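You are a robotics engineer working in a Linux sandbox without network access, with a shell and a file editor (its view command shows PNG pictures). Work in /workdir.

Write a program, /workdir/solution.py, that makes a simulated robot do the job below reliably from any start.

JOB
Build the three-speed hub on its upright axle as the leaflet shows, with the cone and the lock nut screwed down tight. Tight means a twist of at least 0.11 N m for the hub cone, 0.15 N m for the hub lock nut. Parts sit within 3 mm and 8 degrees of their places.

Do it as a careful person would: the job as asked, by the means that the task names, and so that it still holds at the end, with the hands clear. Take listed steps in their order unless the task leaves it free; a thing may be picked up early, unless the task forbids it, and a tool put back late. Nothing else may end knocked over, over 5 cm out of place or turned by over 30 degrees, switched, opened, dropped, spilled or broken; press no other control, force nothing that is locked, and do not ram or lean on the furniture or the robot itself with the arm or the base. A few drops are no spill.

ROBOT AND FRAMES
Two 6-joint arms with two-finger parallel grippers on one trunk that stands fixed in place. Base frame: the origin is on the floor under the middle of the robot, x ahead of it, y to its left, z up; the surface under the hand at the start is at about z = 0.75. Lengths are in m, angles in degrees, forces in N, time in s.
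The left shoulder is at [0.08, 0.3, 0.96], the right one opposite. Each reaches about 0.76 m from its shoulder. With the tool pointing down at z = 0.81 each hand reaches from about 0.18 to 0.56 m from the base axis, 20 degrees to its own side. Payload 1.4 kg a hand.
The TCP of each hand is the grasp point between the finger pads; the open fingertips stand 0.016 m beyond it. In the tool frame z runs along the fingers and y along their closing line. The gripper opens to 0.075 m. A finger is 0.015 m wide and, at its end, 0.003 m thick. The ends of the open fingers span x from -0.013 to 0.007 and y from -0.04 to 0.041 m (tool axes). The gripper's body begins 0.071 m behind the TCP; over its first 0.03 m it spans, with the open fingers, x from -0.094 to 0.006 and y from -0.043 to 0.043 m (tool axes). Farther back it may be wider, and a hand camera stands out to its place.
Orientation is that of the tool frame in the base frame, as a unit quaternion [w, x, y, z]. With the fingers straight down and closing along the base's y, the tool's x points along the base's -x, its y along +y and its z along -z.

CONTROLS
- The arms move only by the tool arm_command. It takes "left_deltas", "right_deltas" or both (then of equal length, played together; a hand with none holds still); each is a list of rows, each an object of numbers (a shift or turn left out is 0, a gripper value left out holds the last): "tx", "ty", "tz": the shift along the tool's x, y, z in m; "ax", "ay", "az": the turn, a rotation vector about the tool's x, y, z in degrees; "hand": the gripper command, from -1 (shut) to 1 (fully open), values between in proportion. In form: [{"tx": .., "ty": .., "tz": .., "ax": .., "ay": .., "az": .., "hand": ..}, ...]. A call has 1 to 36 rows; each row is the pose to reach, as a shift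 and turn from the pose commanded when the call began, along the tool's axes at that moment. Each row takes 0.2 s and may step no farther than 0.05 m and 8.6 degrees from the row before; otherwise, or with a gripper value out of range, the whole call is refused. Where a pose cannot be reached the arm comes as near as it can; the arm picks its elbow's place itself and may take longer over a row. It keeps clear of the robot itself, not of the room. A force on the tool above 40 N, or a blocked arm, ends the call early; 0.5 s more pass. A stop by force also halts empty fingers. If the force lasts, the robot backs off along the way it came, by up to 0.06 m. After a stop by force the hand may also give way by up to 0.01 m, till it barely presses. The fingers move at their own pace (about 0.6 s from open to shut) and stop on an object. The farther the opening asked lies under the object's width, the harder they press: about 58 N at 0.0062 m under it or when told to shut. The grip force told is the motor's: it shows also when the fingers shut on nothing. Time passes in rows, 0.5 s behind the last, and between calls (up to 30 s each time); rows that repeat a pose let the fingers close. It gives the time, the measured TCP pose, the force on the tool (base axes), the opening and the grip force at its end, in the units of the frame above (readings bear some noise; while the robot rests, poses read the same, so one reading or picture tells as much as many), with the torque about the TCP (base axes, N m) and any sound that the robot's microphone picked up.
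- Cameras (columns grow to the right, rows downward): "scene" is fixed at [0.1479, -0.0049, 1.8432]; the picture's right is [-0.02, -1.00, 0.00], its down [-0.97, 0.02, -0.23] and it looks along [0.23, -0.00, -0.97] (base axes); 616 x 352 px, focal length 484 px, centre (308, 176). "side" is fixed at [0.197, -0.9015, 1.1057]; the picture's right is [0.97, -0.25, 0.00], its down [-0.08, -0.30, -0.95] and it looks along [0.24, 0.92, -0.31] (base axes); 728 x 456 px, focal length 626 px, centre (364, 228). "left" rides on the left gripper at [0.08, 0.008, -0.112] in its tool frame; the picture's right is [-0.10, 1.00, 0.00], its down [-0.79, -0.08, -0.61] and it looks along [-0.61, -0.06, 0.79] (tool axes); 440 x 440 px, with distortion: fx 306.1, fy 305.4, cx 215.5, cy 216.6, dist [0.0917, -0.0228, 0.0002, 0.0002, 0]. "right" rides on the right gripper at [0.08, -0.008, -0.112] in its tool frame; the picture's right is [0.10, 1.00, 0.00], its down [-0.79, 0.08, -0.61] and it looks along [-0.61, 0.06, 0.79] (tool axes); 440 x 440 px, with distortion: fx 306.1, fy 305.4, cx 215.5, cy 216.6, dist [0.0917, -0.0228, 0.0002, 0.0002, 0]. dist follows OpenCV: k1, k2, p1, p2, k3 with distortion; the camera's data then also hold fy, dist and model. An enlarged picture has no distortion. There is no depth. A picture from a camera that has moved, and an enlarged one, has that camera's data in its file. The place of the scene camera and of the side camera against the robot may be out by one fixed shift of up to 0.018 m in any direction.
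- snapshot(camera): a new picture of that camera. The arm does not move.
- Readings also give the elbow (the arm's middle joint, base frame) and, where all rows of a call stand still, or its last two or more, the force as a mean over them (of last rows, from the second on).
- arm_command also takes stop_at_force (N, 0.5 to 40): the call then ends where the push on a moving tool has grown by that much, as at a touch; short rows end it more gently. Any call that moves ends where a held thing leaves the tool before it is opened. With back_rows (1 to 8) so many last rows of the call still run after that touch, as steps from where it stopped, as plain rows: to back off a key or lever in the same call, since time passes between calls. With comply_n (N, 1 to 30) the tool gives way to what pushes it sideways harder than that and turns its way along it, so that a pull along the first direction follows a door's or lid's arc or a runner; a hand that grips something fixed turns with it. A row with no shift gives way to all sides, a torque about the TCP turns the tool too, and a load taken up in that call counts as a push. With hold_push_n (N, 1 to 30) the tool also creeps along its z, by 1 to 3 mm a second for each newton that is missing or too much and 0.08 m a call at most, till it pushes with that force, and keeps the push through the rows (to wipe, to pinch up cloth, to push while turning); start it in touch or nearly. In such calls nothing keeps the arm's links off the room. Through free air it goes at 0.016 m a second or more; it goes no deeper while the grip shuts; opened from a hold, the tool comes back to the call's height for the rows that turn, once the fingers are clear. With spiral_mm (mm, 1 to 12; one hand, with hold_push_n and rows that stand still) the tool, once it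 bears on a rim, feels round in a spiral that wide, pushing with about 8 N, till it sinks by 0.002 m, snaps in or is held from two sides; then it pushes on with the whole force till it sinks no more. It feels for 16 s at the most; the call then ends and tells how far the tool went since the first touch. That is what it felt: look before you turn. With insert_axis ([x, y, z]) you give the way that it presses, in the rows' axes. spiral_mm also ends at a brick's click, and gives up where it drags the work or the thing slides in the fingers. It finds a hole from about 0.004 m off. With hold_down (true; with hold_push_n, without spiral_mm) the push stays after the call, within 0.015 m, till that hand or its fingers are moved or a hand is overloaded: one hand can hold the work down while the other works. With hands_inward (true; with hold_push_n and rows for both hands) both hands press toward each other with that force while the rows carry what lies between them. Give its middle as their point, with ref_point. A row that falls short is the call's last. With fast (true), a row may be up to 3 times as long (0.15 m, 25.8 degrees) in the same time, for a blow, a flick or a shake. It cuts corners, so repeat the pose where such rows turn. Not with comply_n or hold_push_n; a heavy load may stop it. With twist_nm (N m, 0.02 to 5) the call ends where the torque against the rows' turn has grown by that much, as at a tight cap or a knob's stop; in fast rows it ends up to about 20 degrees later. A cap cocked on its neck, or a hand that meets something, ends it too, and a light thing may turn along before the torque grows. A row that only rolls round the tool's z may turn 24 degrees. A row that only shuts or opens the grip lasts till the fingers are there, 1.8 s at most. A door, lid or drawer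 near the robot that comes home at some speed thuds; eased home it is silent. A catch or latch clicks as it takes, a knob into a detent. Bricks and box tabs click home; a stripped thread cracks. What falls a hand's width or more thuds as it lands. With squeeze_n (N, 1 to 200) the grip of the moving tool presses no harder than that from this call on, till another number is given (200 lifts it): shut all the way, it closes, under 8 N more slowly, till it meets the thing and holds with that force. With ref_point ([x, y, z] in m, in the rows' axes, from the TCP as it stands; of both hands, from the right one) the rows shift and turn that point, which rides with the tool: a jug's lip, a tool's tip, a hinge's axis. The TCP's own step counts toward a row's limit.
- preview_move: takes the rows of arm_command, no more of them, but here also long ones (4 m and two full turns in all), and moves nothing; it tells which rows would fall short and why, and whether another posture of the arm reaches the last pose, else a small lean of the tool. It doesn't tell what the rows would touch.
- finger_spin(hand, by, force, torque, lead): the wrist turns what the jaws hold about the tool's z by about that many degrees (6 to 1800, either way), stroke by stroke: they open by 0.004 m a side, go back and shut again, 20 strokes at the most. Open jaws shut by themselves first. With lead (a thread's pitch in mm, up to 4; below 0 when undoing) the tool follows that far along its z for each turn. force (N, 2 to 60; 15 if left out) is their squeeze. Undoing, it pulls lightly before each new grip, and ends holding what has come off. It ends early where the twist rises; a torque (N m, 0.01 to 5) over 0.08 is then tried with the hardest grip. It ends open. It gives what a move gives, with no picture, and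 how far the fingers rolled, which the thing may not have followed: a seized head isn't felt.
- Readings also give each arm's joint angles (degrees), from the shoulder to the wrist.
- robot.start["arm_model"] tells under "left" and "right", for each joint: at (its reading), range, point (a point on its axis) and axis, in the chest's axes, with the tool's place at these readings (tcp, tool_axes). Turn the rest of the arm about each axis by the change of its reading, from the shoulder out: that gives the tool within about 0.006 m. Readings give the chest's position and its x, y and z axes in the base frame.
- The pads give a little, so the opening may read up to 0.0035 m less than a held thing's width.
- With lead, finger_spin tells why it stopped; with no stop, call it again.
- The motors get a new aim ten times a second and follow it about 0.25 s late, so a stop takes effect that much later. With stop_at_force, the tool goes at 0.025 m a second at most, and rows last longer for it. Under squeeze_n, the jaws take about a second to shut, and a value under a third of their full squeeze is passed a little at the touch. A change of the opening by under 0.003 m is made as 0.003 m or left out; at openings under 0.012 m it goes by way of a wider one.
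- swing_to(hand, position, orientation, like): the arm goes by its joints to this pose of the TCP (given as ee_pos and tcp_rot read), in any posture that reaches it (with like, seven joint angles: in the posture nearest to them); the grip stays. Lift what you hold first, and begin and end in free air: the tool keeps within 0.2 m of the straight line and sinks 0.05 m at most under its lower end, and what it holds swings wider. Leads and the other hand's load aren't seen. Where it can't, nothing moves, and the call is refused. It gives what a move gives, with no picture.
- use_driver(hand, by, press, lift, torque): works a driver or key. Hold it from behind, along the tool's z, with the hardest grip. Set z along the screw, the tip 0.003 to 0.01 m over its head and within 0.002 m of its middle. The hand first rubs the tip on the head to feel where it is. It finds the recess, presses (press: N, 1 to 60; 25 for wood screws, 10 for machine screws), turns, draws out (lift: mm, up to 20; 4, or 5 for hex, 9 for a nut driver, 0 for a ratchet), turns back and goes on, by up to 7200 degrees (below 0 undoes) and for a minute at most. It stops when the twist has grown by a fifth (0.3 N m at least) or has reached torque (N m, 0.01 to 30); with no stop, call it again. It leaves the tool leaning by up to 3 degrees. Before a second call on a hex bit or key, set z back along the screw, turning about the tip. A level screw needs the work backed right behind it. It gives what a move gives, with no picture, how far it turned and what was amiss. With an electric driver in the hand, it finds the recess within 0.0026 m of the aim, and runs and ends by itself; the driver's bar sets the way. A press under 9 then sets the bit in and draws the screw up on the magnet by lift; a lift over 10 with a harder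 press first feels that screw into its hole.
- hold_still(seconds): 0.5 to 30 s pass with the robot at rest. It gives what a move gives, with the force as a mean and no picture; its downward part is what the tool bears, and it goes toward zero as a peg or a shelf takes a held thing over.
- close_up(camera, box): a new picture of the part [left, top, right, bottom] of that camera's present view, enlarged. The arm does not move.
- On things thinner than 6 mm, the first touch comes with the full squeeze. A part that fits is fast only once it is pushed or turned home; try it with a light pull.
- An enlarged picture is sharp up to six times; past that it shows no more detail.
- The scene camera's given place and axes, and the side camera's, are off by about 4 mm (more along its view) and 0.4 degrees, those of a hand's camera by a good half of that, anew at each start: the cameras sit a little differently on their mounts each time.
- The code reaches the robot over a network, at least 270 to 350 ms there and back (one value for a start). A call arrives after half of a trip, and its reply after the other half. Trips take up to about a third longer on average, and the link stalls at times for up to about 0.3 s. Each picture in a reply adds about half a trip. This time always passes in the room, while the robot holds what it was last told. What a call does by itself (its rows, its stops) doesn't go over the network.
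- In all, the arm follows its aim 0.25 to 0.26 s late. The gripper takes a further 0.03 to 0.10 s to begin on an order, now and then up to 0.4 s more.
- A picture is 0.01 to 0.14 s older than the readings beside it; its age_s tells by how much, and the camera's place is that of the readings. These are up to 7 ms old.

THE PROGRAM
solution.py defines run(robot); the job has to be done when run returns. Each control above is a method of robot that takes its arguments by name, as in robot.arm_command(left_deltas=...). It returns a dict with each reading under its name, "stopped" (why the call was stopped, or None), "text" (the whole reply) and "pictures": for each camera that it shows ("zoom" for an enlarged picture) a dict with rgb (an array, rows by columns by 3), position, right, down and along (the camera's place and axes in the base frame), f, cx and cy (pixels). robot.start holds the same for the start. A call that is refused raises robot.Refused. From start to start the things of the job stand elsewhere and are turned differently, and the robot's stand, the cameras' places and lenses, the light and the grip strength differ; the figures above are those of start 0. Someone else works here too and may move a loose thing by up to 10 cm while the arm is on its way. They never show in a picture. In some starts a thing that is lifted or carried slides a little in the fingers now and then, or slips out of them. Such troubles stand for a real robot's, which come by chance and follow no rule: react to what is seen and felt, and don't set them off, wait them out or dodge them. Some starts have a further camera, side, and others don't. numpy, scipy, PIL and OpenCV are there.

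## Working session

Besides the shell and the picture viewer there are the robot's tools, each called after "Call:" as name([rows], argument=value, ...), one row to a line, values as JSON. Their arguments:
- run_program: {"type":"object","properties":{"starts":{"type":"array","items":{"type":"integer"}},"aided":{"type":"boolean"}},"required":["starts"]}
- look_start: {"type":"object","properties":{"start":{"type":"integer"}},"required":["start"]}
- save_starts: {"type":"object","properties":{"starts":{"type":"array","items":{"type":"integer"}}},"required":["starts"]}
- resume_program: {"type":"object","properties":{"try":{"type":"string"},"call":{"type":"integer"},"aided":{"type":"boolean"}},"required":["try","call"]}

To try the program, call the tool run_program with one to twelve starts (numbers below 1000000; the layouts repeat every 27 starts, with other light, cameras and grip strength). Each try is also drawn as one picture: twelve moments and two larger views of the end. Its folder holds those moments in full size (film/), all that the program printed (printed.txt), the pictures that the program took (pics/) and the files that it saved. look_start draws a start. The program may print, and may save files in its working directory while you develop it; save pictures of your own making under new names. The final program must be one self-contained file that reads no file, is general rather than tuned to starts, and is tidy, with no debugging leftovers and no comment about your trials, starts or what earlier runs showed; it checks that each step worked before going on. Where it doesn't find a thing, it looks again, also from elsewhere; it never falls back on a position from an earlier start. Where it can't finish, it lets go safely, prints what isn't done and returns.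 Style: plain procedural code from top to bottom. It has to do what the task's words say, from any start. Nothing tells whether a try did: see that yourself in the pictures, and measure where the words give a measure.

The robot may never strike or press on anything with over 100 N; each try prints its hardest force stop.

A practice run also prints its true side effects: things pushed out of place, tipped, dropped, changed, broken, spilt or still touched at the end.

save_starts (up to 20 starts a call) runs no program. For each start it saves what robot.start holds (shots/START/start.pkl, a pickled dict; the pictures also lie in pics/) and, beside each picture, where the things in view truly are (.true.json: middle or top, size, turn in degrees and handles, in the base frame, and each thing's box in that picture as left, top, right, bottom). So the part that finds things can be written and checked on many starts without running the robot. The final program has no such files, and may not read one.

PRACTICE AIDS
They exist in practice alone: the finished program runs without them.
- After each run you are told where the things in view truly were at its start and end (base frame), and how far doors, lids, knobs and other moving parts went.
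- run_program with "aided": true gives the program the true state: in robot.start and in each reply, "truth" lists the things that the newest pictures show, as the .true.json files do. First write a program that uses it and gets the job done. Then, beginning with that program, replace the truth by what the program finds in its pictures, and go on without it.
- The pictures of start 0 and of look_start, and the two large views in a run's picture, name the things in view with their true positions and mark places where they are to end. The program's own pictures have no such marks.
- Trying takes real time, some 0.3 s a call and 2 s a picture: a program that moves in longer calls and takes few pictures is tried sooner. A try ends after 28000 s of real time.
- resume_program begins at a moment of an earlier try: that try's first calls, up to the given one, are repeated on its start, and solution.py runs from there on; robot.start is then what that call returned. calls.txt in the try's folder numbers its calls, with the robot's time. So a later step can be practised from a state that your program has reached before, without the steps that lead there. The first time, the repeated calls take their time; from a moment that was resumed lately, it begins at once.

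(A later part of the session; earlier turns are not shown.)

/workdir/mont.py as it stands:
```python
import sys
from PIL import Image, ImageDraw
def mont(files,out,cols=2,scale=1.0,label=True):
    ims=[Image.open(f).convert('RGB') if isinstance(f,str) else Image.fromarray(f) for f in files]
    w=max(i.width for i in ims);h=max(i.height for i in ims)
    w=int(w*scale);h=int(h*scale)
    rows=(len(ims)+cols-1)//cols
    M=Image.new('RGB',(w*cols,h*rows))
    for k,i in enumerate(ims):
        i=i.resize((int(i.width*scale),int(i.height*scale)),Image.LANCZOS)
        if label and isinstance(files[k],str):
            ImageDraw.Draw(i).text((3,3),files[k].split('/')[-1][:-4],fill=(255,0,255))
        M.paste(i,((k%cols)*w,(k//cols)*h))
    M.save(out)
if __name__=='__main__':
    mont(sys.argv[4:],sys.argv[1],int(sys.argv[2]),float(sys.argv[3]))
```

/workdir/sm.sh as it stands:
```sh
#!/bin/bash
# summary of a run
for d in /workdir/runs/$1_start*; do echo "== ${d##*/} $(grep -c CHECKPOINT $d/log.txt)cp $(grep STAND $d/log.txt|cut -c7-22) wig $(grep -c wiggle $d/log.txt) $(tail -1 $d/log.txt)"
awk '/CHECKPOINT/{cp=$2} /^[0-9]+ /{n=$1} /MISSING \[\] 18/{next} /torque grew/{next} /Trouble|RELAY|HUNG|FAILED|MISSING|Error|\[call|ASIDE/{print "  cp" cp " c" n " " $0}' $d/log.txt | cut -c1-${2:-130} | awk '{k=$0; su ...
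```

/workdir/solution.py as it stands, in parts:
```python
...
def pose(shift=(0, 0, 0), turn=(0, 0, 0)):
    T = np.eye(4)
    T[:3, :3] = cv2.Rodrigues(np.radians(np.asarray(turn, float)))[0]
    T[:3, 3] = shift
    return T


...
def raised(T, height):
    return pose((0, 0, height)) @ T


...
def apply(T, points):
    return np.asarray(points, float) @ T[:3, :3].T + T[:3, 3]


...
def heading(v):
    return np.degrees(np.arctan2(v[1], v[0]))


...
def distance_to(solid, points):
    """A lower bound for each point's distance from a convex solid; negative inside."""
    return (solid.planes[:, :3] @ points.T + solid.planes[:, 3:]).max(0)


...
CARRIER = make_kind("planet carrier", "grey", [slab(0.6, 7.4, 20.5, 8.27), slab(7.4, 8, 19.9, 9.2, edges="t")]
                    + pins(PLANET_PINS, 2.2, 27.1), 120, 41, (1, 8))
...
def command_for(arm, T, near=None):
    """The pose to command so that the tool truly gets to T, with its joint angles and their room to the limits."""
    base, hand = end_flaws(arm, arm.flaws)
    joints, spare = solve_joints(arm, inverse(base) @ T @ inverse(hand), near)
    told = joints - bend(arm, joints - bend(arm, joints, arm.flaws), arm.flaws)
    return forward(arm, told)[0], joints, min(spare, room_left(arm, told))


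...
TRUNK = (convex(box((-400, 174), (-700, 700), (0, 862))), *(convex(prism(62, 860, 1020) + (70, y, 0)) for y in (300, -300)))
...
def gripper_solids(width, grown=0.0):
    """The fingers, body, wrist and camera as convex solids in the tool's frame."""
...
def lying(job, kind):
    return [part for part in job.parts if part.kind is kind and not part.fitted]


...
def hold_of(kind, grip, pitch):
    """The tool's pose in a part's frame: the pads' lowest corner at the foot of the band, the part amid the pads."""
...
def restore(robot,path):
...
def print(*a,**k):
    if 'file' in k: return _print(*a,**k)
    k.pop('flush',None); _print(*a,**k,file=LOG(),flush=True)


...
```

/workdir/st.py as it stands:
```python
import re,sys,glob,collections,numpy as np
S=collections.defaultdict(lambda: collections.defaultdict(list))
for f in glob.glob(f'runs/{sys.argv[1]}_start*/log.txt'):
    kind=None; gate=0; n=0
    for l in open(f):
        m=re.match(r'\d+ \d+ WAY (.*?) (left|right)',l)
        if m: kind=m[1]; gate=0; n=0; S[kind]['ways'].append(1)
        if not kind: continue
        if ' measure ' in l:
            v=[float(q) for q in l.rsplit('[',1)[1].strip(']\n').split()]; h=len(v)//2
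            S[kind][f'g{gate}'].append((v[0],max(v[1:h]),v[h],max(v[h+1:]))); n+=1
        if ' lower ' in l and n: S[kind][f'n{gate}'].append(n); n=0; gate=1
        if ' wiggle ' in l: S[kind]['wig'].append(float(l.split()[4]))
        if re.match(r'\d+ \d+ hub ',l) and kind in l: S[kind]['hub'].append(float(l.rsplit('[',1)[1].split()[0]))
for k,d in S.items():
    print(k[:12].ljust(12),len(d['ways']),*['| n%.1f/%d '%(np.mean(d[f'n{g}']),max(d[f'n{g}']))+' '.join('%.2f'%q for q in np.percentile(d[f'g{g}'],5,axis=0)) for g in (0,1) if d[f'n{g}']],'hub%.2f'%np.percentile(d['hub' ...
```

```bash
cd /workdir && ./sm.sh 027 150 12; python3 st.py 027; nproc; free -g
```

```text
== 027_start1 19cp [438.18  -8.15]  wig 6 calls 1474 wall 2471 in calls 2304 cpu 119
  cp4 c328 328 455 RELAY sliding clutch right 10 0 4.0 [300. -8.15]
  cp4 c341 Trouble: the right arm has no clear way.
  cp11 c794 794 1076 RELAY blue pawl right 20 270 4.0 [325.02 -29.5]
  cp12 c865 865 1181 RELAY blue pawl right 45 270 1.5 [325.02 -9.5]
  cp17 c1444    [call 1445 arm_command] stopped=stopped in row 3 (right hand): the held thing left the tool; the commanded pose is now the measured on
== 027_start2 6cp [392.91  52.37]  wig 7 calls 704 wall 982 in calls 855 cpu 82
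  cp2 c259 Trouble: the brass ball ring is not seen in the fingers.
  cp2 c303 Trouble: the hands can't get clear.
     x2
  cp5 c632    [call 634 arm_command] stopped=None ["right hand out of reach, approached as far as the arm can: row 2 (row 2: the arm would meet the ro
  cp5 c632 Trouble: the right hand met something.
  cp5 c638 Trouble: the right arm has no clear way.
  cp5 c644    [call 645 arm_command] stopped=None ["right hand out of reach, approached as far as the arm can: row 5 (row 5: the arm would meet the ro
  cp5 c644 Trouble: the fingers met something on their way to the planet carrier.
  cp5 c649 Trouble: the right arm has no clear way.
  cp5 c654    [call 655 arm_command] stopped=None ["right hand out of reach, approached as far as the arm can: row 5 (row 5: the arm would meet the ro
  cp5 c654 Trouble: the fingers met something on their way to the planet carrier.
  cp5 c659 Trouble: the right arm has no clear way.
== 027_start30 19cp [388.5  -60.95]  wig 8 calls 1354 wall 2265 in calls 2105 cpu 114
  cp3 c292 Trouble: the red spring is not where it lay.
  cp11 c768 768 1046 RELAY blue pawl right 20 270 4.0 [423.68 75.37]
  cp12 c838 838 1149 RELAY blue pawl right 0 270 4.0 [423.68 82.72]
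  cp12 c871    [call 872 arm_command] stopped=stopped in row 2 (right hand): the held thing left the tool; the commanded pose is now the measured one 
== 027_start31 3cp [441.48  90.11]  wig 8 calls 539 wall 714 in calls 598 cpu 72
  cp2 c308 Trouble: the brass ball ring is not on the hub.
  cp2 c463 Trouble: no brass ball ring is to be seen.
     x11
  cp2 c537 FAILED 2 brass ball ring
== 027_start32 19cp [489.23  94.56]  wig 15 calls 1506 wall 2729 in calls 2565 cpu 120
  cp1 c181    [call 182 arm_command] stopped=stopped in row 4 (left hand): the held thing left the tool; the commanded pose is now the measured one ['
  cp1 c181 Trouble: the sprocket driver slipped out of the fingers.
  cp3 c301 Trouble: the red spring is not where it lay.
  cp12 c892 892 1157 RELAY blue pawl left 25 270 4.0 [356.32 30.88]
  cp13 c1024 Trouble: the hub shell is not seen in the fingers.
  cp13 c1027    [call 1029 arm_command] stopped=stopped in row 8 (right hand): the force on the tool passed its limit at 40 N (the readings are from a
  cp13 c1040 Trouble: the hub shell is not where it lay.
== 027_start34 19cp [441.21  89.86]  wig 6 calls 1313 wall 2144 in calls 1992 cpu 105
== 027_start35 19cp [447.12 -52.9 ]  wig 2 calls 1416 wall 2264 in calls 2108 cpu 113
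  cp5 c381 Trouble: the planet carrier is not where it lay.
  cp11 c747 747 988 RELAY blue pawl left 20 270 4.0 [316.32 3.42]
  cp12 c837 837 1109 RELAY blue pawl right 20 270 4.0 [325.02 5.76]
  cp12 c885 Trouble: the fingers missed the pawl plate.
== 027_start36 19cp [442.12 -13.18]  wig 2 calls 1843 wall 3045 in calls 2851 cpu 148
  cp1 c163 Trouble: the sprocket driver is not where it lay.
  cp3 c351 Trouble: the red spring is not seen in the fingers.
     x1
  cp12 c1007 Trouble: the fingers missed the pawl plate.
     x1
  cp14 c1193 Trouble: the small ball cage can't be lined up.
  cp17 c1526 Trouble: the fingers missed the lock nut.
     x8
== 027_start6 19cp [449.86 -12.88]  wig 10 calls 1518 wall 2478 in calls 2307 cpu 123
  cp10 c769 Trouble: the pawl plate can't be lined up.
  cp12 c923 Trouble: the fingers missed the pawl plate.
     x1
  cp13 c1055 Trouble: the right arm has no clear way.
large ball c 9 | n2.1/3 0.37 0.24 0.31 0.59 | n2.2/4 0.33 0.53 0.50 0.79 hub0.71 wig [60, 62, 63, 73, 77, 77, 77, 78, 78, 78, 78, 78, 80, 82]
sprocket dri 11 | n2.4/4 0.57 0.60 0.52 0.72 | n2.3/3 0.55 0.51 0.56 0.79 hub0.64 wig [46, 59]
brass ball r 10 | n2.0/2 0.49 0.41 0.62 0.73 | n3.2/6 0.50 0.45 0.55 0.00 hub0.16 wig [42, 43, 47, 47, 48, 48, 49, 50, 51, 51, 52, 52, 55, 56, 56]
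red spring   12 | n3.5/7 0.40 0.27 0.16 0.62 | n2.5/5 0.30 0.37 0.19 0.65 hub0.63 wig [60, 64, 69, 77, 77, 78, 78, 78, 81]
sliding clut 8 | n2.1/3 0.74 0.21 0.60 0.64 | n2.6/4 0.72 0.53 0.66 0.69 hub0.66 wig []
planet carri 22 | n2.6/4 0.55 0.53 0.70 0.59 | n2.9/4 0.54 0.54 0.75 0.52 hub0.64 wig [71, 71]
planet gear  21 | n4.1/9 0.67 0.64 0.46 0.73 hub0.48 wig [83, 83, 83, 83, 84, 85, 86, 86, 88, 89, 96, 96, 96, 97, 97, 97]
gear ring    7 | n2.0/2 0.67 0.42 0.68 0.65 | n3.6/7 0.65 0.37 0.62 0.64 hub0.69 wig []
pawl plate   8 | n2.5/4 0.63 0.40 0.16 0.67 | n5.0/9 0.62 0.55 0.61 0.50 hub0.62 wig []
blue pawl    19 | n3.7/7 0.79 0.65 0.07 0.56 hub0.71 wig []
hub shell    9 | n3.1/5 0.61 0.00 0.61 0.00 | n4.0/5 0.60 0.00 0.72 0.00 hub0.64 wig [98, 105, 107, 107, 107, 107]
small ball c 8 | n4.2/9 0.54 0.26 0.11 0.63 hub0.49 wig []
hub cone     7 | n3.9/6 0.56 0.35 0.21 0.56 hub0.51 wig []
green spacer 7 | n2.6/4 0.77 0.36 0.69 0.55 hub0.71 wig []
lock nut     7 | n4.4/9 0.84 0.30 0.27 0.47 hub0.49 wig []
2
               total        used        free      shared  buff/cache   available
Mem:               3           0           3           0           0           3
Swap:              0           0           0
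```

```bash
cd /workdir && awk '/WAY brass/{p=1} p' runs/027_start31/log.txt | cut -c1-210 | head -60
```

```text
237 338 WAY brass ball ring left 50 20 4.0 -8.83 1.48
240 346 look left brass ball ring 0.6 [-0.27 0.53 0.68 0.63 -0.26 -0.]
242 349 steer [0.9 2.7 -5.4] [0.9 -1. 1.1] [0.5 -0.6 0.9 0.1 -0.3 0.]
243 350 steer [-0.1 -0.2 -0.9] [-0.1 -0.2 -0.9 0.2 -0.3 0.1]
244 350 look left brass ball ring 0.52 [-0.15 -0.82 0.35 0.84 -0.37 -0.]
245 352 width 48.5 57.3
247 354 hand left brass ball ring 0.5 [0.12 0.09 0.21 0.44 -0.44 0.]
247 354 adrift left False [-6.42 -2.19 -6.51 -0.56 1.5 -0.12]
250 362 hand left brass ball ring 0.51 [-0.12 0.1 -0.2 0.25 0.59 0.]
252 362 measure [-0.1 0.2 0. 0.3 -0.1 0. 1.4 -0.6 -0.2 1.7 -0. -0.2] [0.52 0.67 0.68 0.86]
252 362 line up [2.14 -1.11 -4.53 -1.01 -1.7 0.]
255 367 steer [1.5 -0.7 -4.7] [0.5 -0.5 2.8] [0.7 -0.4 2.7] [-0.4 -0.5 0.5 -0.2 -0.2 -0.3]
257 367 measure [-0.1 0.1 0. 0. -0. 0. -0.2 -0.4 -0.6 1.7 -0. -0.3] [0.52 0.65 0.67 0.87]
257 367 line up [-0.21 0.03 0.67 -0.22 -0.18 0.]
261 373 lower 155.9 [-0.3 -1.1 163.3 1.6] [0.2 -1. 163.1 0.8] [-0.1 0.1 160.3 2.7] [-0.2 1.2 156.3 -1.5]
264 379 lower 61 [0.1 -0.4 123.6 0.2] [0.4 -0.2 88.3 0.2] [-0.5 -0.3 60.7 1.4]
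266 379 measure [-0. -0. 0. -0.1 -0. 0. -1. 0.6 0.1 0. 0.2 0.] [0.55 0.51 0.66 0.]
266 379 line up [1.44 -2.23 -3.04 -0.08 0.15 -0.]
269 383 steer [1.5 -2.2 -3.] [0.8 -2.1 2.5] [-0.9 1. -0.4] [-1.2 0.6 -0.5 -0. 0.1 0.2]
271 383 measure [0. -0.1 -0. -0. -0. 0. 0.5 1.1 -0.5 0.2 0. 0.] [0.53 0.61 0.67 0.]
271 383 line up [-1.42 0.46 -0.07 0. 0.19 -0.]
274 388 steer [-1.3 0.5 -0.1] [-0.1 -0.6 1.3] [0.4 -0.5 1.5] [1. -0.3 2. -0.3 -0.2 0.]
276 388 measure [-0.5 -0. 0.1 -0.1 0.2 0. 0.4 0.1 -0.1 0.2 0. 0.1] [0.51 0.66 0.67 0.]
276 388 line up [1.01 -0.6 1.85 -0.17 -0.4 -0.]
279 392 steer [0.9 -0.5 1.8] [0.5 -0.2 0.4] [0.7 -0.3 -0.9] [-1.1 0.9 -2.1 -0.1 -0.3 0.1]
281 392 measure [0.5 0.1 -0.1 0.2 -0.2 0. -0.7 0. 0.3 -0.1 0.2 0.1] [0.54 0.48 0.68 0.]
281 392 line up [-0.57 0.66 -2.05 -0.2 -0.06 0.]
284 397 steer [-0.6 0.7 -2.1] [-1.2 0.6 -2.3] [-0.4 0.8 -1.2] [0.4 -0.9 0.5 -0. 0.2 -0.1]
286 397 measure [0.1 -0.1 -0. -0.1 -0. 0. 0.1 -1.2 -0. 0.3 0.1 0.1] [0.53 0.61 0.66 0.]
286 397 line up [-0.22 0.25 0.22 0.02 0.18 -0.]
292 404 lower 49 [0.2 -0.8 54.6 0.5] [0.5 -0.5 54.3 3.1] [1.2 -0.8 53.2 2.5] [1.6 -0.3 52.8 4.5] [2.4 -0.6 51.4 3.7] [4. -0.7 49.4 4.]
294 406 lower 44.36 [0.8 -0.1 48. 11.2] [0.6 -0.7 47.8 12.1]
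295 409 wiggle 3.0 47.78 [-7.1, 2.7, 10.4]
296 412 wiggle 4.5 47.74 [-3.1, 1.1, 7.6]
297 416 wiggle 6.0 47.34 [-6.7, 1.5, 10.1]
298 419 wiggle 7.5 47.07 [-5.2, 0.0, 8.5]
304 427 anchor left stand 0.75 [-0.03 0.2 -0.42 0.12 0.06 0.13]
305 427 hub brass ball ring [0.51 -0.52 34.76 0.32 -28.34] [0.97 -0.43 0.05] [0.17 0.7]
306 427 hub brass ball ring [0.09 0.24 42.18 2.05 -28.36] [0.17 -0.07 -0.24] [0.14 0.67]
307 427 hub brass ball ring [0.44 0.74 49.73 1.03 -28.34] [-0.03 0.06 -0.21] [0.28 0.74]
308 427 hub brass ball ring [0.46 -0.5 46.25 1.84 -28.35] [0.92 -0.56 -0.] [0.26 0.79]
Trouble: the brass ball ring is not on the hub.
315 443 anchor right stand 0.84 [-0.93 0.72 -0.15 -0.14 0.07 0.06]
318 447 anchor left stand 0.76 [-0.63 -0.95 -0.07 0.18 0.07 -0.04]
319 447 hub brass ball ring [-0.03 0.06 33. 0.9 -0.97] [0.16 -0.14 -0.12] [0.16 0.67]
320 447 hub brass ball ring [0.48 -0.32 35.27 1.45 -0.98] [-0.02 0.13 -0.01] [0.17 0.7]
321 447 hub brass ball ring [0.06 0.02 43.4 2.58 -0.98] [-0.08 0.04 -0.1] [0.29 0.79]
322 447 hub brass ball ring [0.41 0.64 48.61 1.78 -0.97] [0.04 -0.01 -0.02] [0.27 0.75]
325 455 scan right [348. -12. 998.] 12 [170. -660. 880. 575.] [array([757., 93., 750.])] 1566
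330 464 scan left [311. 156. 999.] 24 [170. -660. 880. 575.] [array([757., 93., 750.])] 241
332 467 scan left [310. 156. 999.] 0 [170. -660. 880. 575.] [array([757., 93., 750.])] 19336
334 471 scan left [232. 299. 999.] 0 [170. -660. 880. 575.] [array([757., 93., 750.])] 12824
338 477 scan right [471. -300. 999.] 24 [170. -660. 880. 575.] [array([757., 93., 750.])] 7537
340 481 scan right [225. -256. 1001.] 0 [170. -660. 880. 575.] [array([757., 93., 750.])] 4653
344 487 scan left [470. 301. 1002.] 12 [170. -660. 880. 575.] [array([757., 93., 750.])] 2823
346 492 scan left [210. 385. 1001.] 0 [170. -660. 880. 575.] [array([757., 93., 750.])] 1136
350 498 scan right [397. -210. 999.] 12 [170. -660. 880. 575.] [array([757., 93., 750.])] 968
351 498 identify large ball cage 0.07 | planet gear 0.07 |
352 498 identify lock nut 0.04 | sliding clutch 0.03 |
354 504 scan right [232. -300. 999.] 0 [170. -660. 880. 575.] [array([757., 93., 750.])] 744
```

```bash
cd /workdir/runs/027_start31 && python3 ../../mont.py /workdir/tmp/a.png 2 0.9 n0286_measure.jpg n0266_measure.jpg n0305_hub.jpg n0307_hub.jpg; ls | head -30; ls film
```

```text
calls.txt
cp_0.pkl
cp_1.pkl
cp_2.pkl
film
film.png
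log.txt
n0069_scan.jpg
n0069_scan.pkl
n0070_identify7.jpg
n0070_identify8.jpg
n0071_identify10.jpg
n0071_identify9.jpg
n0072_identify11.jpg
n0072_identify12.jpg
n0073_identify13.jpg
n0073_identify14.jpg
n0073_identify15.jpg
n0074_identify16.jpg
n0079_scan.jpg
n0079_scan.pkl
n0080_identify19.jpg
n0080_identify20.jpg
n0080_identify21.jpg
n0081_identify22.jpg
n0081_identify23.jpg
n0081_identify24.jpg
n0082_identify25.jpg
n0082_identify26.jpg
n0086_scan.jpg
00_0s.png
01_39s.png
02_75s.png
03_97s.png
04_144s.png
05_201s.png
06_279s.png
07_386s.png
08_532s.png
09_625s.png
10_732s.png
11_816s.png
```

View /workdir/tmp/a.png

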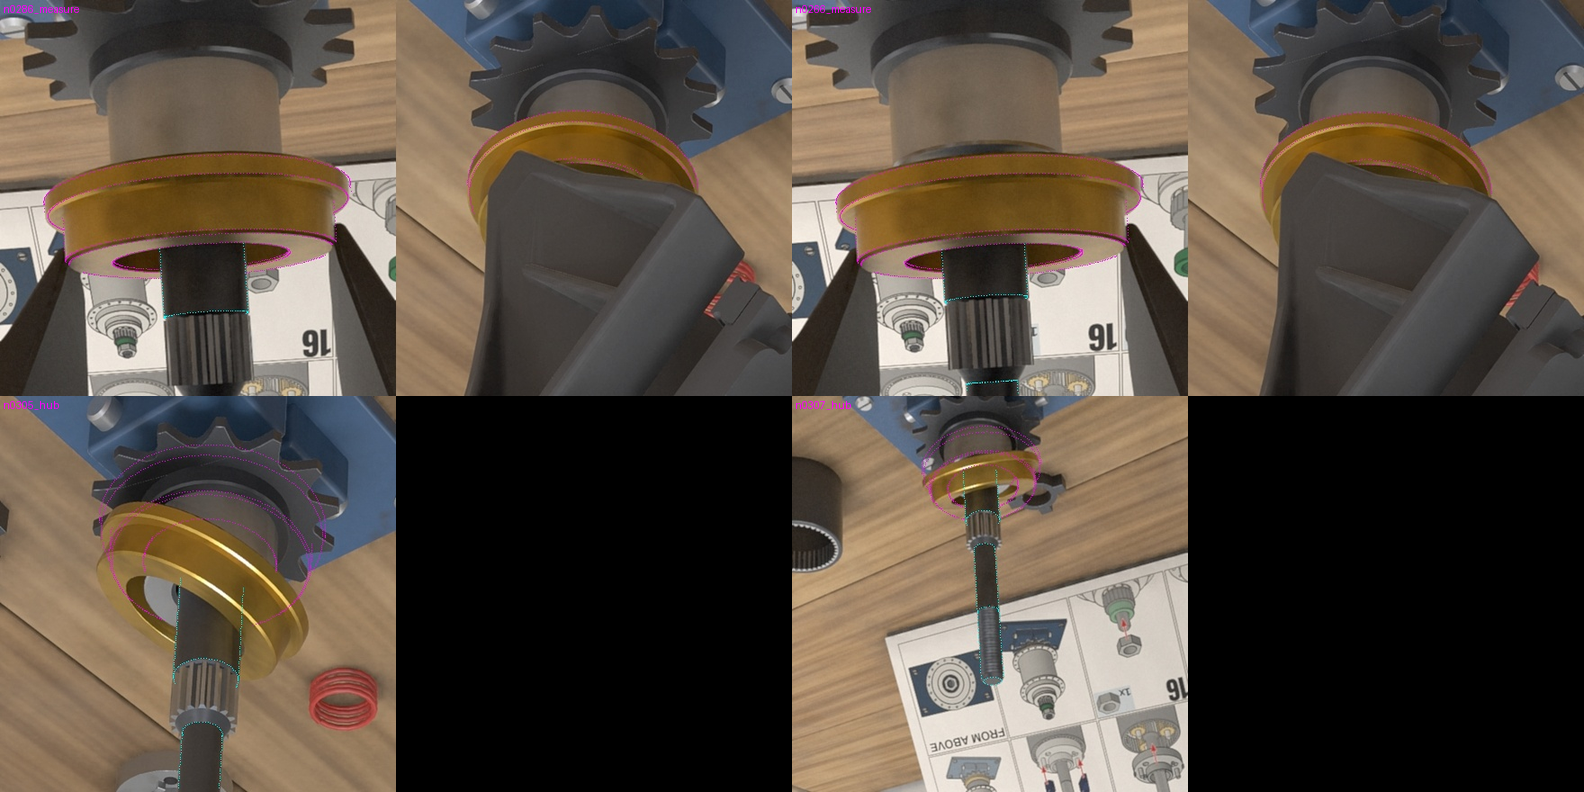

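```bash
cd /workdir && awk '/WAY brass/{p=1} /CHECKPOINT 3/{p=0} p' runs/027_start2/log.txt | grep -v steer | cut -c1-190 | sed -n 12,62p
```

```text
238 326 lower 155.9 [-0.5 0.1 161.9 2.1] [0. -0.7 158.8 1.] [-0.2 0.2 155.2 1.3]
241 332 lower 61 [0.2 -1.1 121.1 -1.] [0.3 0. 86.9 -0.6] [-0.6 -0.9 60.9 -2.4]
243 332 measure [0.2 -0.1 -0. -0.1 -0. 0. -0.1 -0.3 -0.7 -0.5 0.7 0.2] [0.55 0.47 0.72 0.]
243 332 line up [-0.05 0.41 -1.75 -0.34 -0.34 -0.]
250 341 lower 49 [0.8 -0.3 57.4 1.1] [0.6 0.1 55. 0.2] [1.6 1.1 54.2 3.4] [1.3 0.7 54. 4.8] [1.5 0.8 53.6 6.7] [2.3 1.1 52.9 9.5] [2.3 1.2 52.4 10.2]
251 344 wiggle 3.0 51.1 [-6.4, 3.3, 9.3]
252 347 wiggle 4.5 50.62 [-5.5, 2.5, 7.9]
254 349 lower 49 [0.1 0.1 50. 12.8] [0.1 -0.1 49.9 11.4]
255 352 wiggle 6.0 49.5 [-7.4, 2.4, 10.5]
256 355 wiggle 7.5 49.41 [-5.5, 1.2, 9.1]
259 357 measure [-2.6 -0.2 0.9 1.1 0.1 0. -0.4 -0.1 -0.3 0.2 -1. -0.6] [0.18 0.53 0.21 0.]
Trouble: the brass ball ring is not seen in the fingers.
262 366 adrift left False [-3.53 3.17 -9.91 1.04 1.3 -0.05]
268 378 lower -3 [0.4 0.6 14.1 0.4] [2.3 -1.3 10.6 0.6] [5.2 -4.5 9.8 1.3] [8.3 -8.3 8.7 3.5]
271 384 adrift left False [-2.92 3.91 -9.38 1.46 1.19 -0.41]
277 392 lower -3 [-0.5 1.3 12.6 0.6] [0.9 -0.9 10.3 0.4] [4. -4.7 9.3 2.2] [6.2 -8.3 8.6 3.1]
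280 399 adrift left False [-2.74 5.71 -9.34 1.39 1.08 0.05]
286 407 lower -3 [-0.5 -0.9 14. 2.2] [0.9 -1.6 10.4 0.7] [3.3 -4.9 9.2 2.6] [6. -8.7 8.8 2.9]
289 413 adrift left False [-4.1 4.99 -9.76 1.3 1.19 -0.28]
294 420 lower -3 [-0.8 0.9 10.7 -0.3] [1.7 -2.6 9.9 0.6] [4.8 -6.6 8.9 2.1]
297 427 adrift left False [-3.5 4.5 -9.67 1.46 1.19 -0.41]
303 435 lower -3 [-1.5 0.7 12.2 0.1] [0.2 -3.4 10.1 1.] [2.9 -6.8 9.2 1.7] [6.6 -10.6 8.5 2.4]
Trouble: the hands can't get clear.
306 442 adrift left False [-2.82 4.7 -8.39 1.44 0.96 -0.24]
312 450 lower -3 [-0. 1.1 13.1 1.] [2. -0.5 10.1 0.] [4. -4.8 9.1 1.3] [6.2 -8.3 8.2 2.]
315 456 adrift left False [-2.05 5.1 -10.15 1.36 1.17 -0.15]
320 463 lower -3 [-1.8 0.2 10.7 -0.8] [1.8 -3.1 9.5 1.8] [4.4 -6.5 9. 1.8]
323 470 adrift left False [-3.32 5.39 -9.85 1.41 1.09 -0.39]
329 478 lower -3 [-1.4 0.7 12.1 0.4] [0.3 -1.9 10. 1.3] [2.5 -5.1 9.1 1.5] [5.9 -9.5 7.9 3.6]
332 484 adrift left False [-3.21 4.31 -8.97 1.49 1.22 -0.35]
338 493 lower -3 [-1. 0.9 11.6 -0.1] [0.7 -0.8 9.2 1.2] [3. -4.9 8.9 0.5] [5.7 -7.7 7.8 3.7]
341 499 adrift left False [-4.5 5.51 -9.04 1.5 1.09 -0.21]
347 508 lower -3 [-1. 1. 11.3 1.7] [1.5 -1.5 9.2 1.6] [3.9 -5. 8.6 2.2] [7.3 -8.9 7.8 2.9]
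Trouble: the hands can't get clear.
350 514 adrift left False [-3.61 5.4 -10.13 1.36 1.05 -0.22]
355 521 lower -3 [-1.8 1.9 10.4 0.] [0.3 -1.6 9.3 1.5] [3. -5.2 8.7 0.1]
358 528 adrift left False [-3.49 4.8 -9.67 1.27 1.08 -0.03]
364 536 lower -3 [-1.1 0.7 12.1 0.] [0.8 -1.6 9.1 0.7] [3.8 -6. 8.6 0.] [6.1 -9.6 7.1 4.]
367 543 adrift left False [-3.54 4.98 -8.87 1.37 1.23 -0.45]
373 551 lower -3 [-1. 0.6 11.6 0.7] [0.7 -1.4 9.3 1.3] [4. -5. 8.4 2.] [6.9 -8.7 7.2 2.5]
376 557 adrift left False [-4.12 6.23 -9.69 1.57 1.1 -0.03]
382 565 lower -3 [-1.3 0.3 12.3 -0.6] [-0.2 -1.6 8.8 1.7] [3. -5.5 8. 1.1] [5.3 -9.1 7.2 2.6]
385 572 adrift left False [-3.98 4.52 -9.86 1.34 1.21 -0.01]
391 580 lower -3 [-1. 1.5 12. 0.] [0.6 -0.6 8.8 1.] [3. -3.9 8. 1.5] [6.6 -8. 6.9 2.9]
Trouble: the hands can't get clear.
394 586 adrift left False [-3.42 5.17 -8.39 1.22 1.12 -0.17]
400 594 lower -3 [-1. 1.6 11.9 -0.5] [0.5 0.2 8.8 1.3] [3.4 -3.7 7.7 2.7] [7.1 -9.3 6.7 1.9]
403 601 adrift left False [-2.65 5.8 -10.13 1.28 1.13 0.01]
409 609 lower -3 [-1. 0.2 11. 0.6] [0.9 -1.8 8.5 0.4] [3.2 -5.5 7.6 2.3] [6.2 -9.7 6.5 2.5]
412 615 adrift left False [-3.12 4.59 -8.77 1.4 1.15 -0.25]
418 624 lower -3 [0.1 1.4 12.1 -1.4] [0.4 -0.7 8.3 0.6] [3.9 -4.5 7.5 1.8] [6.4 -7.8 6.3 3.]
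```

```bash
cd /workdir && for s in 1 6 30 32 34 35 36; do echo == $s; awk '/WAY hub shell/{p=1} /CHECKPOINT 14/{p=0} p' runs/027_start$s/log.txt | grep -E "WAY|lower|wiggle|hub hub" | cut -c1-170 | head -9; done
```

```text
== 1
969 1331 WAY hub shell right 30 0 4.0 17.67 1.36
986 1362 lower 99 [-1.1 -0.5 121.7 -0.6] [3.7 3.4 109.5 0.8] [3.7 2.4 99.4 -1.1]
1005 1380 lower 87 [-0.6 -0.6 92.5 -2.4] [0.3 -0.4 90.1 -2.3] [0.4 -0.6 86.6 0.2]
1010 1386 lower 42.5 [-1.2 1.3 77.5 -0.6] [-0.5 0.2 69.7 1.6] [-0.5 0.2 61.4 -3.8] [-0.5 0.5 52.6 -1.9] [-0.5 0.9 42.1 -0.2]
1016 1394 hub hub shell [-0.69 0.42 42.66 0.28 17.87] [0.59 0.17 -0.84] [0.65 0.69]
1017 1394 hub hub shell [-0.32 -0.46 42.27 0.38 17.87] [0.28 0.28 -0.33] [0.68 0.71]
== 6
1040 1336 WAY hub shell right 25 30 4.0 16.35 2.61
1070 1384 lower -3 [0.7 0.7 12.2 -1.2] [0.5 0.9 6. -1.7] [0.8 -0.1 0.6 0.8] [2.2 1. 0.7 2.1] [3. 2.6 -0.2 3.2] [4.4 4.8 -1. 4.5] [4.9 4.7 -1.1 6.3]
1077 1396 WAY hub shell left 30 290 4.0 -18.75 1.48
1100 1430 lower 99 [-1.4 0.3 122.8 -1.1] [2. -2.6 107.8 4.6] [1.8 -0.8 99.8 2.2] [2.2 -1.8 99.4 1.2]
1114 1442 lower 87 [-0.6 -1.1 95.2 0.7] [0.3 0.6 91.6 -1.6] [-0.6 -1.5 89.4 -3.5] [-0. -0.3 87. -1.2]
1119 1448 lower 42.5 [0.2 0.2 76.9 -2.] [-0.2 0. 67.3 -1.8] [0. -0.1 57.8 -0.5] [-0.5 -0.8 48.3 -2.2] [-0.6 -0.7 41.9 -1.8]
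1125 1456 hub hub shell [-0.31 -0.52 42.21 0.27 50.95] [0.18 0.35 -0.62] [0.69 0.69]
1126 1456 hub hub shell [-0.32 0.24 42.25 0.23 50.95] [0.15 -0.17 -0.36] [0.71 0.79]
== 30
940 1302 WAY hub shell right 30 340 4.0 6.05 2.2
965 1341 lower 155.9 [1.2 0.4 163.9 0.1] [-0.9 -0. 159.6 -1.3] [-0.7 0.1 157. -1.4] [-1.4 -0.6 153.8 -1.1]
968 1346 lower 99 [-0. -0.4 120.1 -1.8] [0.3 -0. 102.1 -0.7] [0.4 0. 99.2 -1.]
992 1368 lower 87 [-0.2 2.4 95.3 -1.5] [-0.8 0.7 92.3 -2.1] [-0.4 0.6 89.1 -1.2] [-0.1 0.4 88.1 -1.5] [-0.8 -0.1 85.5 -1.6]
998 1376 lower 42.5 [0.4 1.2 75.7 0.6] [0.8 -0. 65.5 -1.1] [0.4 0.3 56.3 -1.8] [0.3 0.5 45.3 -1.8] [0.2 0.1 43.5 -1.] [0.3 0.5 42.7 -0.3]
1004 1384 hub hub shell [-0.21 0.87 42.44 0.36 26.] [0.71 -0.11 -0.56] [0.72 0.79]
1005 1384 hub hub shell [-0.62 -0.12 42.55 0.3 26.] [0.17 0.13 -0.48] [0.66 0.78]
== 32
998 1307 WAY hub shell right 45 10 4.0 32.59 3.58
1013 1335 lower 99 [0.3 -0.2 112.3 -0.9] [2.9 2.4 107.6 1.5] [4.4 2. 107. 4.5]
1014 1338 wiggle 3.0 107.44 [1.4, 1.7, 0.7]
1015 1341 wiggle 4.5 107.22 [2.7, 3.1, 2.5]
1016 1344 wiggle 6.0 107.31 [2.3, 2.0, 1.8]
1017 1347 wiggle 7.5 107.3 [3.1, 3.0, 1.2]
1037 1378 lower -3 [-0.1 0.6 5.2 -1.2] [4.1 5.5 4.7 1.3] [7.3 10.6 4.4 3.9]
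1047 1392 WAY hub shell left 30 320 4.0 -15.58 1.39
1064 1422 lower 99 [0.6 0.4 121.4 -0.3] [6. -1.3 109.3 1.5]
== 34
861 1199 WAY hub shell right 35 0 4.0 25.64 2.37
881 1236 lower 99 [-1.6 -1.9 117.3 -0.9] [3.2 2.4 109.3 0.9] [3.5 2.9 102.5 -1.4]
882 1239 wiggle 3.0 98.45 [4.9, 5.1, 0.1]
882 1239 lower 99
899 1256 lower 87 [-0.1 -0.7 93.2 -1.] [1.3 -0.2 91.8 -0.7] [1.4 1.4 90.9 -0.1] [0.2 2. 89.6 0.2] [-0.1 0.9 85.5 -6.5]
904 1263 lower 42.5 [-0.1 0.1 75.2 -1.5] [-0.5 0.6 66.5 -1.6] [-0.2 -0.4 56.8 -4.9] [-0.1 0.8 48. -1.8] [-0. 0.7 42.4 0.3]
910 1271 hub hub shell [-0.55 0.72 42.29 0.2 25.76] [0.11 -0.88 -0.47] [0.68 0.67]
911 1271 hub hub shell [-0.55 -0.09 42.39 0.26 25.76] [0.17 0.14 -0.33] [0.66 0.67]
== 35
959 1288 WAY hub shell right 30 330 4.0 12.55 1.3
984 1325 lower 155.9 [-0.4 -0. 164.3 -1.5] [-0.4 -1.5 160.4 -5.5] [-1. -0.7 157.1 -1.8] [-0.5 -0.3 155.9 -1.5]
988 1331 lower 99 [-1.4 -0. 119.3 -1.9] [0.2 -2. 101. -1.9] [-0.2 -2.3 99.8 -2.1] [-0. -2.1 98.3 -1.]
1002 1343 lower 87 [1.2 0.4 94.8 -1.5] [0.2 0.1 91.9 -0.3] [-0.8 2. 90.2 -0.2] [-1.1 1. 86.5 -1.8]
1007 1349 lower 42.5 [-0.2 0.4 78. -0.8] [0.1 0.1 68.7 -0.2] [0. 0.2 58.5 -1.3] [-0.6 1.2 47.9 -1.1] [-0.3 0.6 42.6 -1.9]
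1013 1357 hub hub shell [-0.85 0.53 42.36 0.45 42.73] [0.78 -0.19 -0.48] [0.75 0.76]
1014 1357 hub hub shell [-1.35 -0.42 42.64 0.39 42.73] [0.62 0.52 -0.9] [0.63 0.78]
== 36
1087 1381 WAY hub shell right 30 340 4.0 16.89 1.98
1103 1412 lower 99 [-0.2 0.2 122.6 -1.] [2.9 3.1 108.7 1.6] [1.7 2.9 98. 1.1]
1125 1430 lower 87 [0.4 0.2 92.9 -1.8] [0.4 2.3 91.4 0.8] [-0.2 0.9 87.4 -2.]
1130 1436 lower 42.5 [0.1 0.2 79.8 -1.2] [0.3 0.1 70.5 -1.5] [0.2 0.4 61.3 0.2] [-0.2 0.3 51.2 -0.8] [-0.4 0.4 43. -0.4]
1136 1444 hub hub shell [-0.7 0.7 42.26 0.15 37.01] [-0.04 -0.95 -0.74] [0.66 0.66]
1137 1444 hub hub shell [-0.68 -0.04 42.54 0.41 37.01] [0.38 0.27 -0.3] [0.69 0.74]
```

```bash
cd /workdir && awk '/WAY planet carrier/{p=1} p' runs/027_start2/log.txt | cut -c1-420 | head -22; grep -l preview runs/*/calls.txt | head; grep -h -A3 "preview" runs/*/printed.txt | head -20 | cut -c1-400
```

```text
625 876 WAY planet carrier right 35 70 4.0 16.62 5.73
630 889 look right planet carrier 0.77 [0.33 -1.29 0.22 0.17 0.16 0.21]
632 892 steer [0.5 -1.2 -5.6] [0. -1.2 -1.4] [-0. 0.1 0.8 0. -0.3 0.4]
   [call 634 arm_command] stopped=None ["right hand out of reach, approached as far as the arm can: row 2 (row 2: the arm would meet the robot's body; short by 0.005 m and 0.0 degrees)"]
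Trouble: the right hand met something.
635 896 adrift right True [-1.42 -3.6 -12.12 -0.81 0.28 0.04]
638 905 WAY planet carrier right 40 70 4.0 16.62 6.04
Trouble: the right arm has no clear way.
639 907 WAY planet carrier right 35 70 4.0 16.62 6.3
642 917 look right planet carrier 0.77 [0.43 -0.13 0.25 0.16 0.2 -0.26]
644 920 steer [-2. -0.5 -6.2] [0.5 1.5 1.3] [0. 0.8 0.6 0.2 0.3 -0.2]
   [call 645 arm_command] stopped=None ["right hand out of reach, approached as far as the arm can: row 5 (row 5: the arm would meet the robot's body; short by 0.003 m and 0.0 degrees)"]
Trouble: the fingers met something on their way to the planet carrier.
646 924 adrift right True [-0.98 -2.39 -9.73 -0.7 0.3 -0.01]
649 933 WAY planet carrier right 40 70 4.0 16.62 6.63
Trouble: the right arm has no clear way.
650 934 WAY planet carrier right 35 70 4.0 16.62 6.89
653 945 look right planet carrier 0.79 [-0.59 0.17 -0.03 0.17 0.19 0.33]
654 947 steer [-2. 2.6 -5.9] [0.5 0.9 -0.6] [0.5 0.9 -0.6 0.1 0.3 0.1]
   [call 655 arm_command] stopped=None ["right hand out of reach, approached as far as the arm can: row 5 (row 5: the arm would meet the robot's body; short by 0.003 m and 0.0 degrees)"]
Trouble: the fingers met something on their way to the planet carrier.
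656 950 adrift right True [-1.91 -1.99 -9.03 -0.63 0.26 0.22]
runs/004_start0/calls.txt
runs/009_start0/calls.txt
```

```bash
cd /workdir && cat lay.py; sed -n 630,636p runs/027_start2/calls.txt | cut -c1-300
```

```text
import json,glob,numpy as np,pickle
def layout(n):
    seen={}
    for f in glob.glob(f'/workdir/shots/{n}/pics/*.true.json'):
        for t in json.load(open(f))['things']:
            if 'centre' in t: seen[(t['name'],tuple(t['centre'][:2]))]=t
    return list(seen.values())
if __name__=='__main__':
    for t in layout(1): print(t['name'],t['centre'],t['size'],t['yaw'])
    for n in range(27):
        L=layout(n); P=[t for t in L if max(t['size'])<.1 and t['centre'][0]>.15]
        gaps=sorted((np.hypot(*np.subtract(a['centre'],b['centre'])[:2])*1000-500*max(a['size'][:2])-500*max(b['size'][:2])) for i,a in enumerate(P) for b in P[:i])
        print(n,len(P),np.round(gaps[:3]),end='; ')
630 889.1 s close_up
631 890.7 s arm_command
632 891.7 s arm_command
633 893.5 s arm_command
634 894.8 s arm_command
635 896.4 s arm_command
636 897.5 s swing_to
```

```bash
cd /workdir && grep -n "preview" x*.py e*.py t*.py | head; for r in 004 009; do head -c 1800 runs/${r}_start0/printed.txt; echo; echo ----; done; cat > t43.py <<'E'
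exec(open('solution.py').read())
import builtins; print=builtins.print
class R: pass
job=restore(R(),'runs/027_start2/cp_5.pkl'); arm=job.arms[0]
p=lying(job,CARRIER)[0]; print(p.pose[:3,3],heading(p.pose[:,0]))
T=p.pose@hold_of(CARRIER,70,35)
for h in (0,10,20,30):
    C,j,s=command_for(arm,raised(T,h))
    print(h,C[:3,3],j,[round(distance_to(TRUNK[0],apply(C,q.corners)).min()) for q in gripper_solids(49)])
print(apply(C,[(0,0,-150),(0,0,-186),(0,0,-250),(-60,0,-250)]))
print(arm.points, arm.home[:3,3])
E
python3 t43.py
```

```text
e1.py:10:        r=x.call('preview_move',right_deltas=[dict(tz=0.3)]); print(r['text'],list(r))
e5.py:9:        return robot.preview_move(right_deltas=rows)
/workdir/runs/004_start0 2
t: 1.5
left_ee_pos: [0.3984, 0.3001, 0.8841]
left_tcp_rot: [0.001, 0.003, 1.0, 0.003]
left_force: [-0.1, 0.0, -0.5]
left_ft_torque: [-0.01, 0.0, -0.02]
left_width: 0.075
left_grasp_force: 0.1
left_joint angles: [0.2, 27.0, 0.0, 93.1, 59.8, 90.3, -0.1]
left_elbow: [0.2, 0.3, 1.1948]
right_ee_pos: [0.3989, -0.3002, 0.9747]
right_tcp_rot: [-0.003, -0.001, 1.0, -0.001]
right_force: [1.0, 0.2, -1.7]
right_ft_torque: [-0.02, -0.1, -0.01]
right_width: 0.075
right_grasp_force: 0.0
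right_joint angles: [0.0, 25.2, 0.0, 74.9, 80.2, 90.1, -0.1]
right_elbow: [0.1922, -0.2999, 1.1988]
right joints allow a turn about the tool's z of: [120.0, -120.0]
chest position: [0.0, -0.0, 0.9601]
chest axes: [[1.0, 0.0, 0.0], [0.0, 1.0, 0.0], [0.0, 0.0, 1.0]] ['stopped', 'text', 't', 'left_ee_pos', 'left_tcp_rot', 'left_force', 'left_ft_torque', 'left_width', 'left_grasp_force', 'left_joint angles', 'left_elbow', 'right_ee_pos', 'right_tcp_rot', 'right_force', 'right_ft_torque', 'right_width', 'right_grasp_force', 'right_joint angles', 'right_elbow', "right joints allow a turn about the tool's z of", 'chest position', 'chest axes', 'pictures'] []
 t=1.5 wall 0.8 err mm [-1.1 -0.2 -5.3] deg [-0.11  0.34  0.11] F [1.0, 0.2, -1.7] [-0.02, -0.1, -0.01] [0.0, 25.2, 0.0, 74.9, 80.2, 90.1, -0.1]
every row is in reach ['stopped', 'text', 'every row is in reach', 'pictures']
t: 3.2
left_ee_pos: [0.3984, 0.3003, 0.8841]
left_tcp_rot: [0.001, 0.003, 1.0, 0.003]
left_force: [0.6, 0.1, -0.8]
left_ft_torque: [0.02, 0.03, 0.0]
left_width: 0.075
left_grasp_force: 0.0
left_joint angles: [0.2, 27.0, 0.0, 93.1, 59.8, 90.3, -0.1]
left_elbow: [0.2, 0.3, 1.1948]
right_ee_pos: [0.3813, -0.148, 0.9795]
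right_tcp_rot: [0.008, -0.257, 0.966, 0.002]
right_force: [-0.8, 0.2, -0.9]
right_ft_torque:
----
dict_keys(['stopped', 'text', 'every row is in reach', 'pictures']) every row is in reach
dict_keys(['stopped', 'text', 'right hand would fall short', 'pictures']) right hand would fall short: row 2 (row 2: the arm would meet the robot's body; short by 0.017 m and 0.0 degrees; no clear posture reaches the last pose from here; it does with the tool turned by [-11.0, 11.0, 0.0] degrees about the base axes)
dict_keys(['stopped', 'text', 'every row is in reach', 'pictures']) every row is in reach
-0.3 0.766 0 0 xmin 0.208 cam [ 0.128 -0.308  0.878] 
-0.3 0.766 0 15 xmin 0.295 cam [ 0.189 -0.308  0.853] right hand would fall short: row 2 (row 2: the arm would meet the robot's body; short by 0.004 m and 0.0 degrees; no clear posture reaches the last pose from here; it does with the tool turned by [-10
-0.3 0.766 0 30 xmin 0.312 cam [ 0.187 -0.308  0.823] 
-0.3 0.766 0 45 xmin 0.321 cam [ 0.185 -0.308  0.789] 
-0.05 0.766 45 0 xmin 0.212 cam [ 0.161 -0.112  0.878] 
-0.05 0.766 45 30 xmin 0.273 cam [ 0.19  -0.144  0.823] right hand would fall short: row 2 (row 2: the arm would meet the robot's body; short by 0.004 m and 0.0 degrees; no clear posture reaches the last pose from here; it does with the tool turned by [-11
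-0.05 0.766 70 30 xmin 0.234 cam [ 0.198 -0.17   0.823] right hand would fall short: row 2 (row 2: the arm would meet the robot's body; short by 0.009 m and 0.0 degrees; no clear posture reaches the last pose from here; it does with the tool turned by [-7.
-0.05 0.766 90 30 xmin 0.225 cam [ 0.233 -0.175  0.823] 
-0.05 0.766 0 30 xmin 0.317 cam [ 0.192 -0.058  0.823] 
-0.05 0.85 0 30 xmin 0.177 cam [ 0.052 -0.058  0.907] 
-0.05 0.9 0 30 xmin 0.124 cam [-0.001 -0.058  0.957] 
0.1 0.766 70 30 xmin 0.234 cam [ 0.198 -0.02   0.823] 
0.1 0.9 60 30 xmin 0.124 cam [ 0.069
----
[195.06 118.18 750.  ] 98.45736565154635
0 [204.46 109.13 772.06] [  63.73   55.17   74.03   60.97   55.8  -107.95] [10, 12, 13, 17, 21, 24, 16, 16, 17, 21, 51, 88, 151]
10 [204.56 109.1  782.09] [  63.72   54.13   73.55   62.5    55.81 -107.96] [10, 13, 13, 27, 21, 24, 26, 26, 27, 31, 61, 88, 151]
20 [204.65 109.06 792.11] [  63.71   53.15   72.97   64.07   55.81 -107.98] [10, 13, 13, 37, 21, 24, 27, 36, 37, 41, 71, 88, 151]
30 [204.74 109.02 802.14] [  63.7    52.22   72.28   65.7    55.81 -107.99] [10, 13, 13, 47, 21, 24, 27, 46, 47, 51, 75, 88, 152]
[[ 294.13   91.63  921.34]
 [ 315.58   87.46  949.94]
 [ 353.72   80.04 1000.8 ]
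 [ 307.12   90.18 1037.22]]
[[  60.  -299.9  919. ]
 [  80.  -299.9  959.9]
 [ 200.  -300.3 1195. ]
 [ 441.9 -301.1 1123.3]
 [ 481.  -301.3 1049.2]
 [ 441.4 -300.9 1014.1]] [ 396.7 -300.   883.3]
```

```bash
cd /workdir && awk '/WAY lock nut/{p=1} p' runs/027_start36/log.txt | grep -v "steer\|anchor" | cut -c1-170 | sed -n 14,52p; cat runs/027_start*/log.txt | grep WAY | awk '{print $NF}' | sort -n | awk '{a[NR]=$1} END{for(i=1;i<=10;i++) printf "%s ", a[int(NR*(0.5+i*0.05))]; print ""}'
```

```text
1464 1923 measure [-0.1 -0. 0.1 0.1 0.1 0.1 -0.8 -0.4 -1.3 -0.4 -0.4 -0.2] [0.89 0.47 0.28 0.51]
1464 1923 line up [0.83 0.44 0.64 0.01 -0.07 0.]
1469 1927 measure [0. -0. -0. -0.1 -0. -0.1 0.1 0.1 0.4 -0.5 -0.4 -0.2] [0.87 0.29 0.29 0.57]
1469 1927 line up [-0.43 -0.66 -2.11 -0.07 0.23 -0.]
1474 1931 measure [-0.1 -0. 0. 0. 0. -0. 0.1 0.1 0.7 -0.5 -0.5 -0.3] [0.87 0.26 0.25 0.58]
1474 1931 line up [-1.02 -1.61 -3.05 -0.17 0.38 -0.]
1479 1935 measure [0.2 0.1 -0.1 0. -0. 0. 1.2 1.1 -1.5 -0.5 -0.4 -0.3] [0.88 0.38 0.37 0.54]
1479 1935 line up [-1.63 -1.54 0.76 -0.04 0.2 0.]
1484 1939 measure [-0.3 -0.1 0.2 0. 0.1 0.1 -3.2 -0.3 1.2 -0.4 -0.5 -0.2] [0.88 0.52 0.34 0.53]
1484 1939 line up [4.56 2.21 0.34 0.2 -0.22 -0.]
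1489 1944 measure [0.1 0. -0.1 0. -0. 0. 0.5 0.8 -0.1 -0.4 -0.5 0.] [0.87 0.52 0.28 0.47]
1489 1944 line up [-0.66 -0.35 1.91 0.24 -0.2 -0.]
1492 1948 lower 155.9 [-1. -1. 158.8 0.2] [0.2 -0.5 158.3 2.6] [0. -0.9 155.7 0.3]
1494 1950 lower 148.2 [0.7 0.3 153. 1.5] [-0.4 0.3 146.7 1.6]
1500 1957 hub lock nut [-0.25 -0.26 139.55 0.61 -3.97] [-0.59 -0.38 -0.38] [0.56 0.28]
1501 1957 hub lock nut [-0.26 0.22 139.15 0.57 -11.21] [-0.33 0.17 -0.38] [0.49 0.3]
1501 1957 swing right 25 -38.07 111.93
1506 1969 hub lock nut [-0.37 -0.31 139.85 1.2 -6.48] [-0.97 2.46 -0.05] [0.34 0.37]
1513 1978 grip 18.9 28.4 [-0.04, 0.04, 0.02]
1514 1985 stroke -146.45 [-0.02, 0.13, 0.08] [3.5, 2.5, -0.2] 18.9 [-2.73 0.82 -0.64 0.67 0.86 0.33] None
1516 1986 hub lock nut [0.19 0.28 138.85 0.53 -163.52] [0.17 0.26 -0.42] [0.56 0.21]
1521 1996 grip 18.9 34.5 [-0.07, 0.08, -0.03]
1522 2002 stroke -114.05 [0.1, 0.0, 0.11] [-3.4, -4.6, -0.6] 18.6 [-1.39 -0.5 3.12 0.27 0.16 0.46] None
1524 2003 hub lock nut [-0.05 -0.1 137.13 0.13 57.29] [-0.11 0.54 0.1] [0.59 0.15]
1526 2009 grip 22.4 28.0 [0.02, -0.1, -0.01]
Trouble: the fingers missed the lock nut.
1537 2025 hub lock nut [-0.2 -0.19 136.14 0.02 47.21] [-0.32 -0.05 -0.46] [0.7 0.35]
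1538 2025 hub lock nut [0.26 -0.35 139.84 0.26 54.41] [-0.07 0.03 -0.21] [0.51 0.32]
1538 2025 swing right 25 -38.16 111.84
1543 2038 hub lock nut [0.01 -0.27 138.63 0.93 65.23] [1.79 0.88 -2.29] [0.37 0.09]
1547 2044 grip 18.9 28.7 [0.12, -0.1, 0.06]
1548 2048 stroke -92.6 [0.09, 0.07, 0.14] [0.5, 1.3, -0.1] 18.9 [-0.82 1.39 1.98 0.49 0.04 0.46] None
1550 2050 hub lock nut [0.08 0.08 138.6 0.08 -38.69] [-0.64 0.41 0.48] [0.52 0.15]
1552 2056 grip 18.9 28.8 [-0.06, 0.06, -0.03]
1553 2061 stroke -119.05 [0.1, -0.02, 0.07] [0.8, 0.3, -0.3] 18.9 [-1.16 -0.91 2.15 0.36 0.38 0.53] None
1555 2063 hub lock nut [0.1 0.18 136.82 0.12 -177.73] [-0.13 0.37 0.42] [0.52 0.1]
1558 2070 grip 22.7 27.7 [-0.02, -0.01, -0.02]
Trouble: the fingers missed the lock nut.
1569 2087 hub lock nut [0.01 0.02 127.59 0.13 165.33] [-0.31 0.17 -0.77] [0.62 0.34]
2.47 2.72 3.11 3.58 4.2 4.65 5.64 6.3 7.15 10.24 
```

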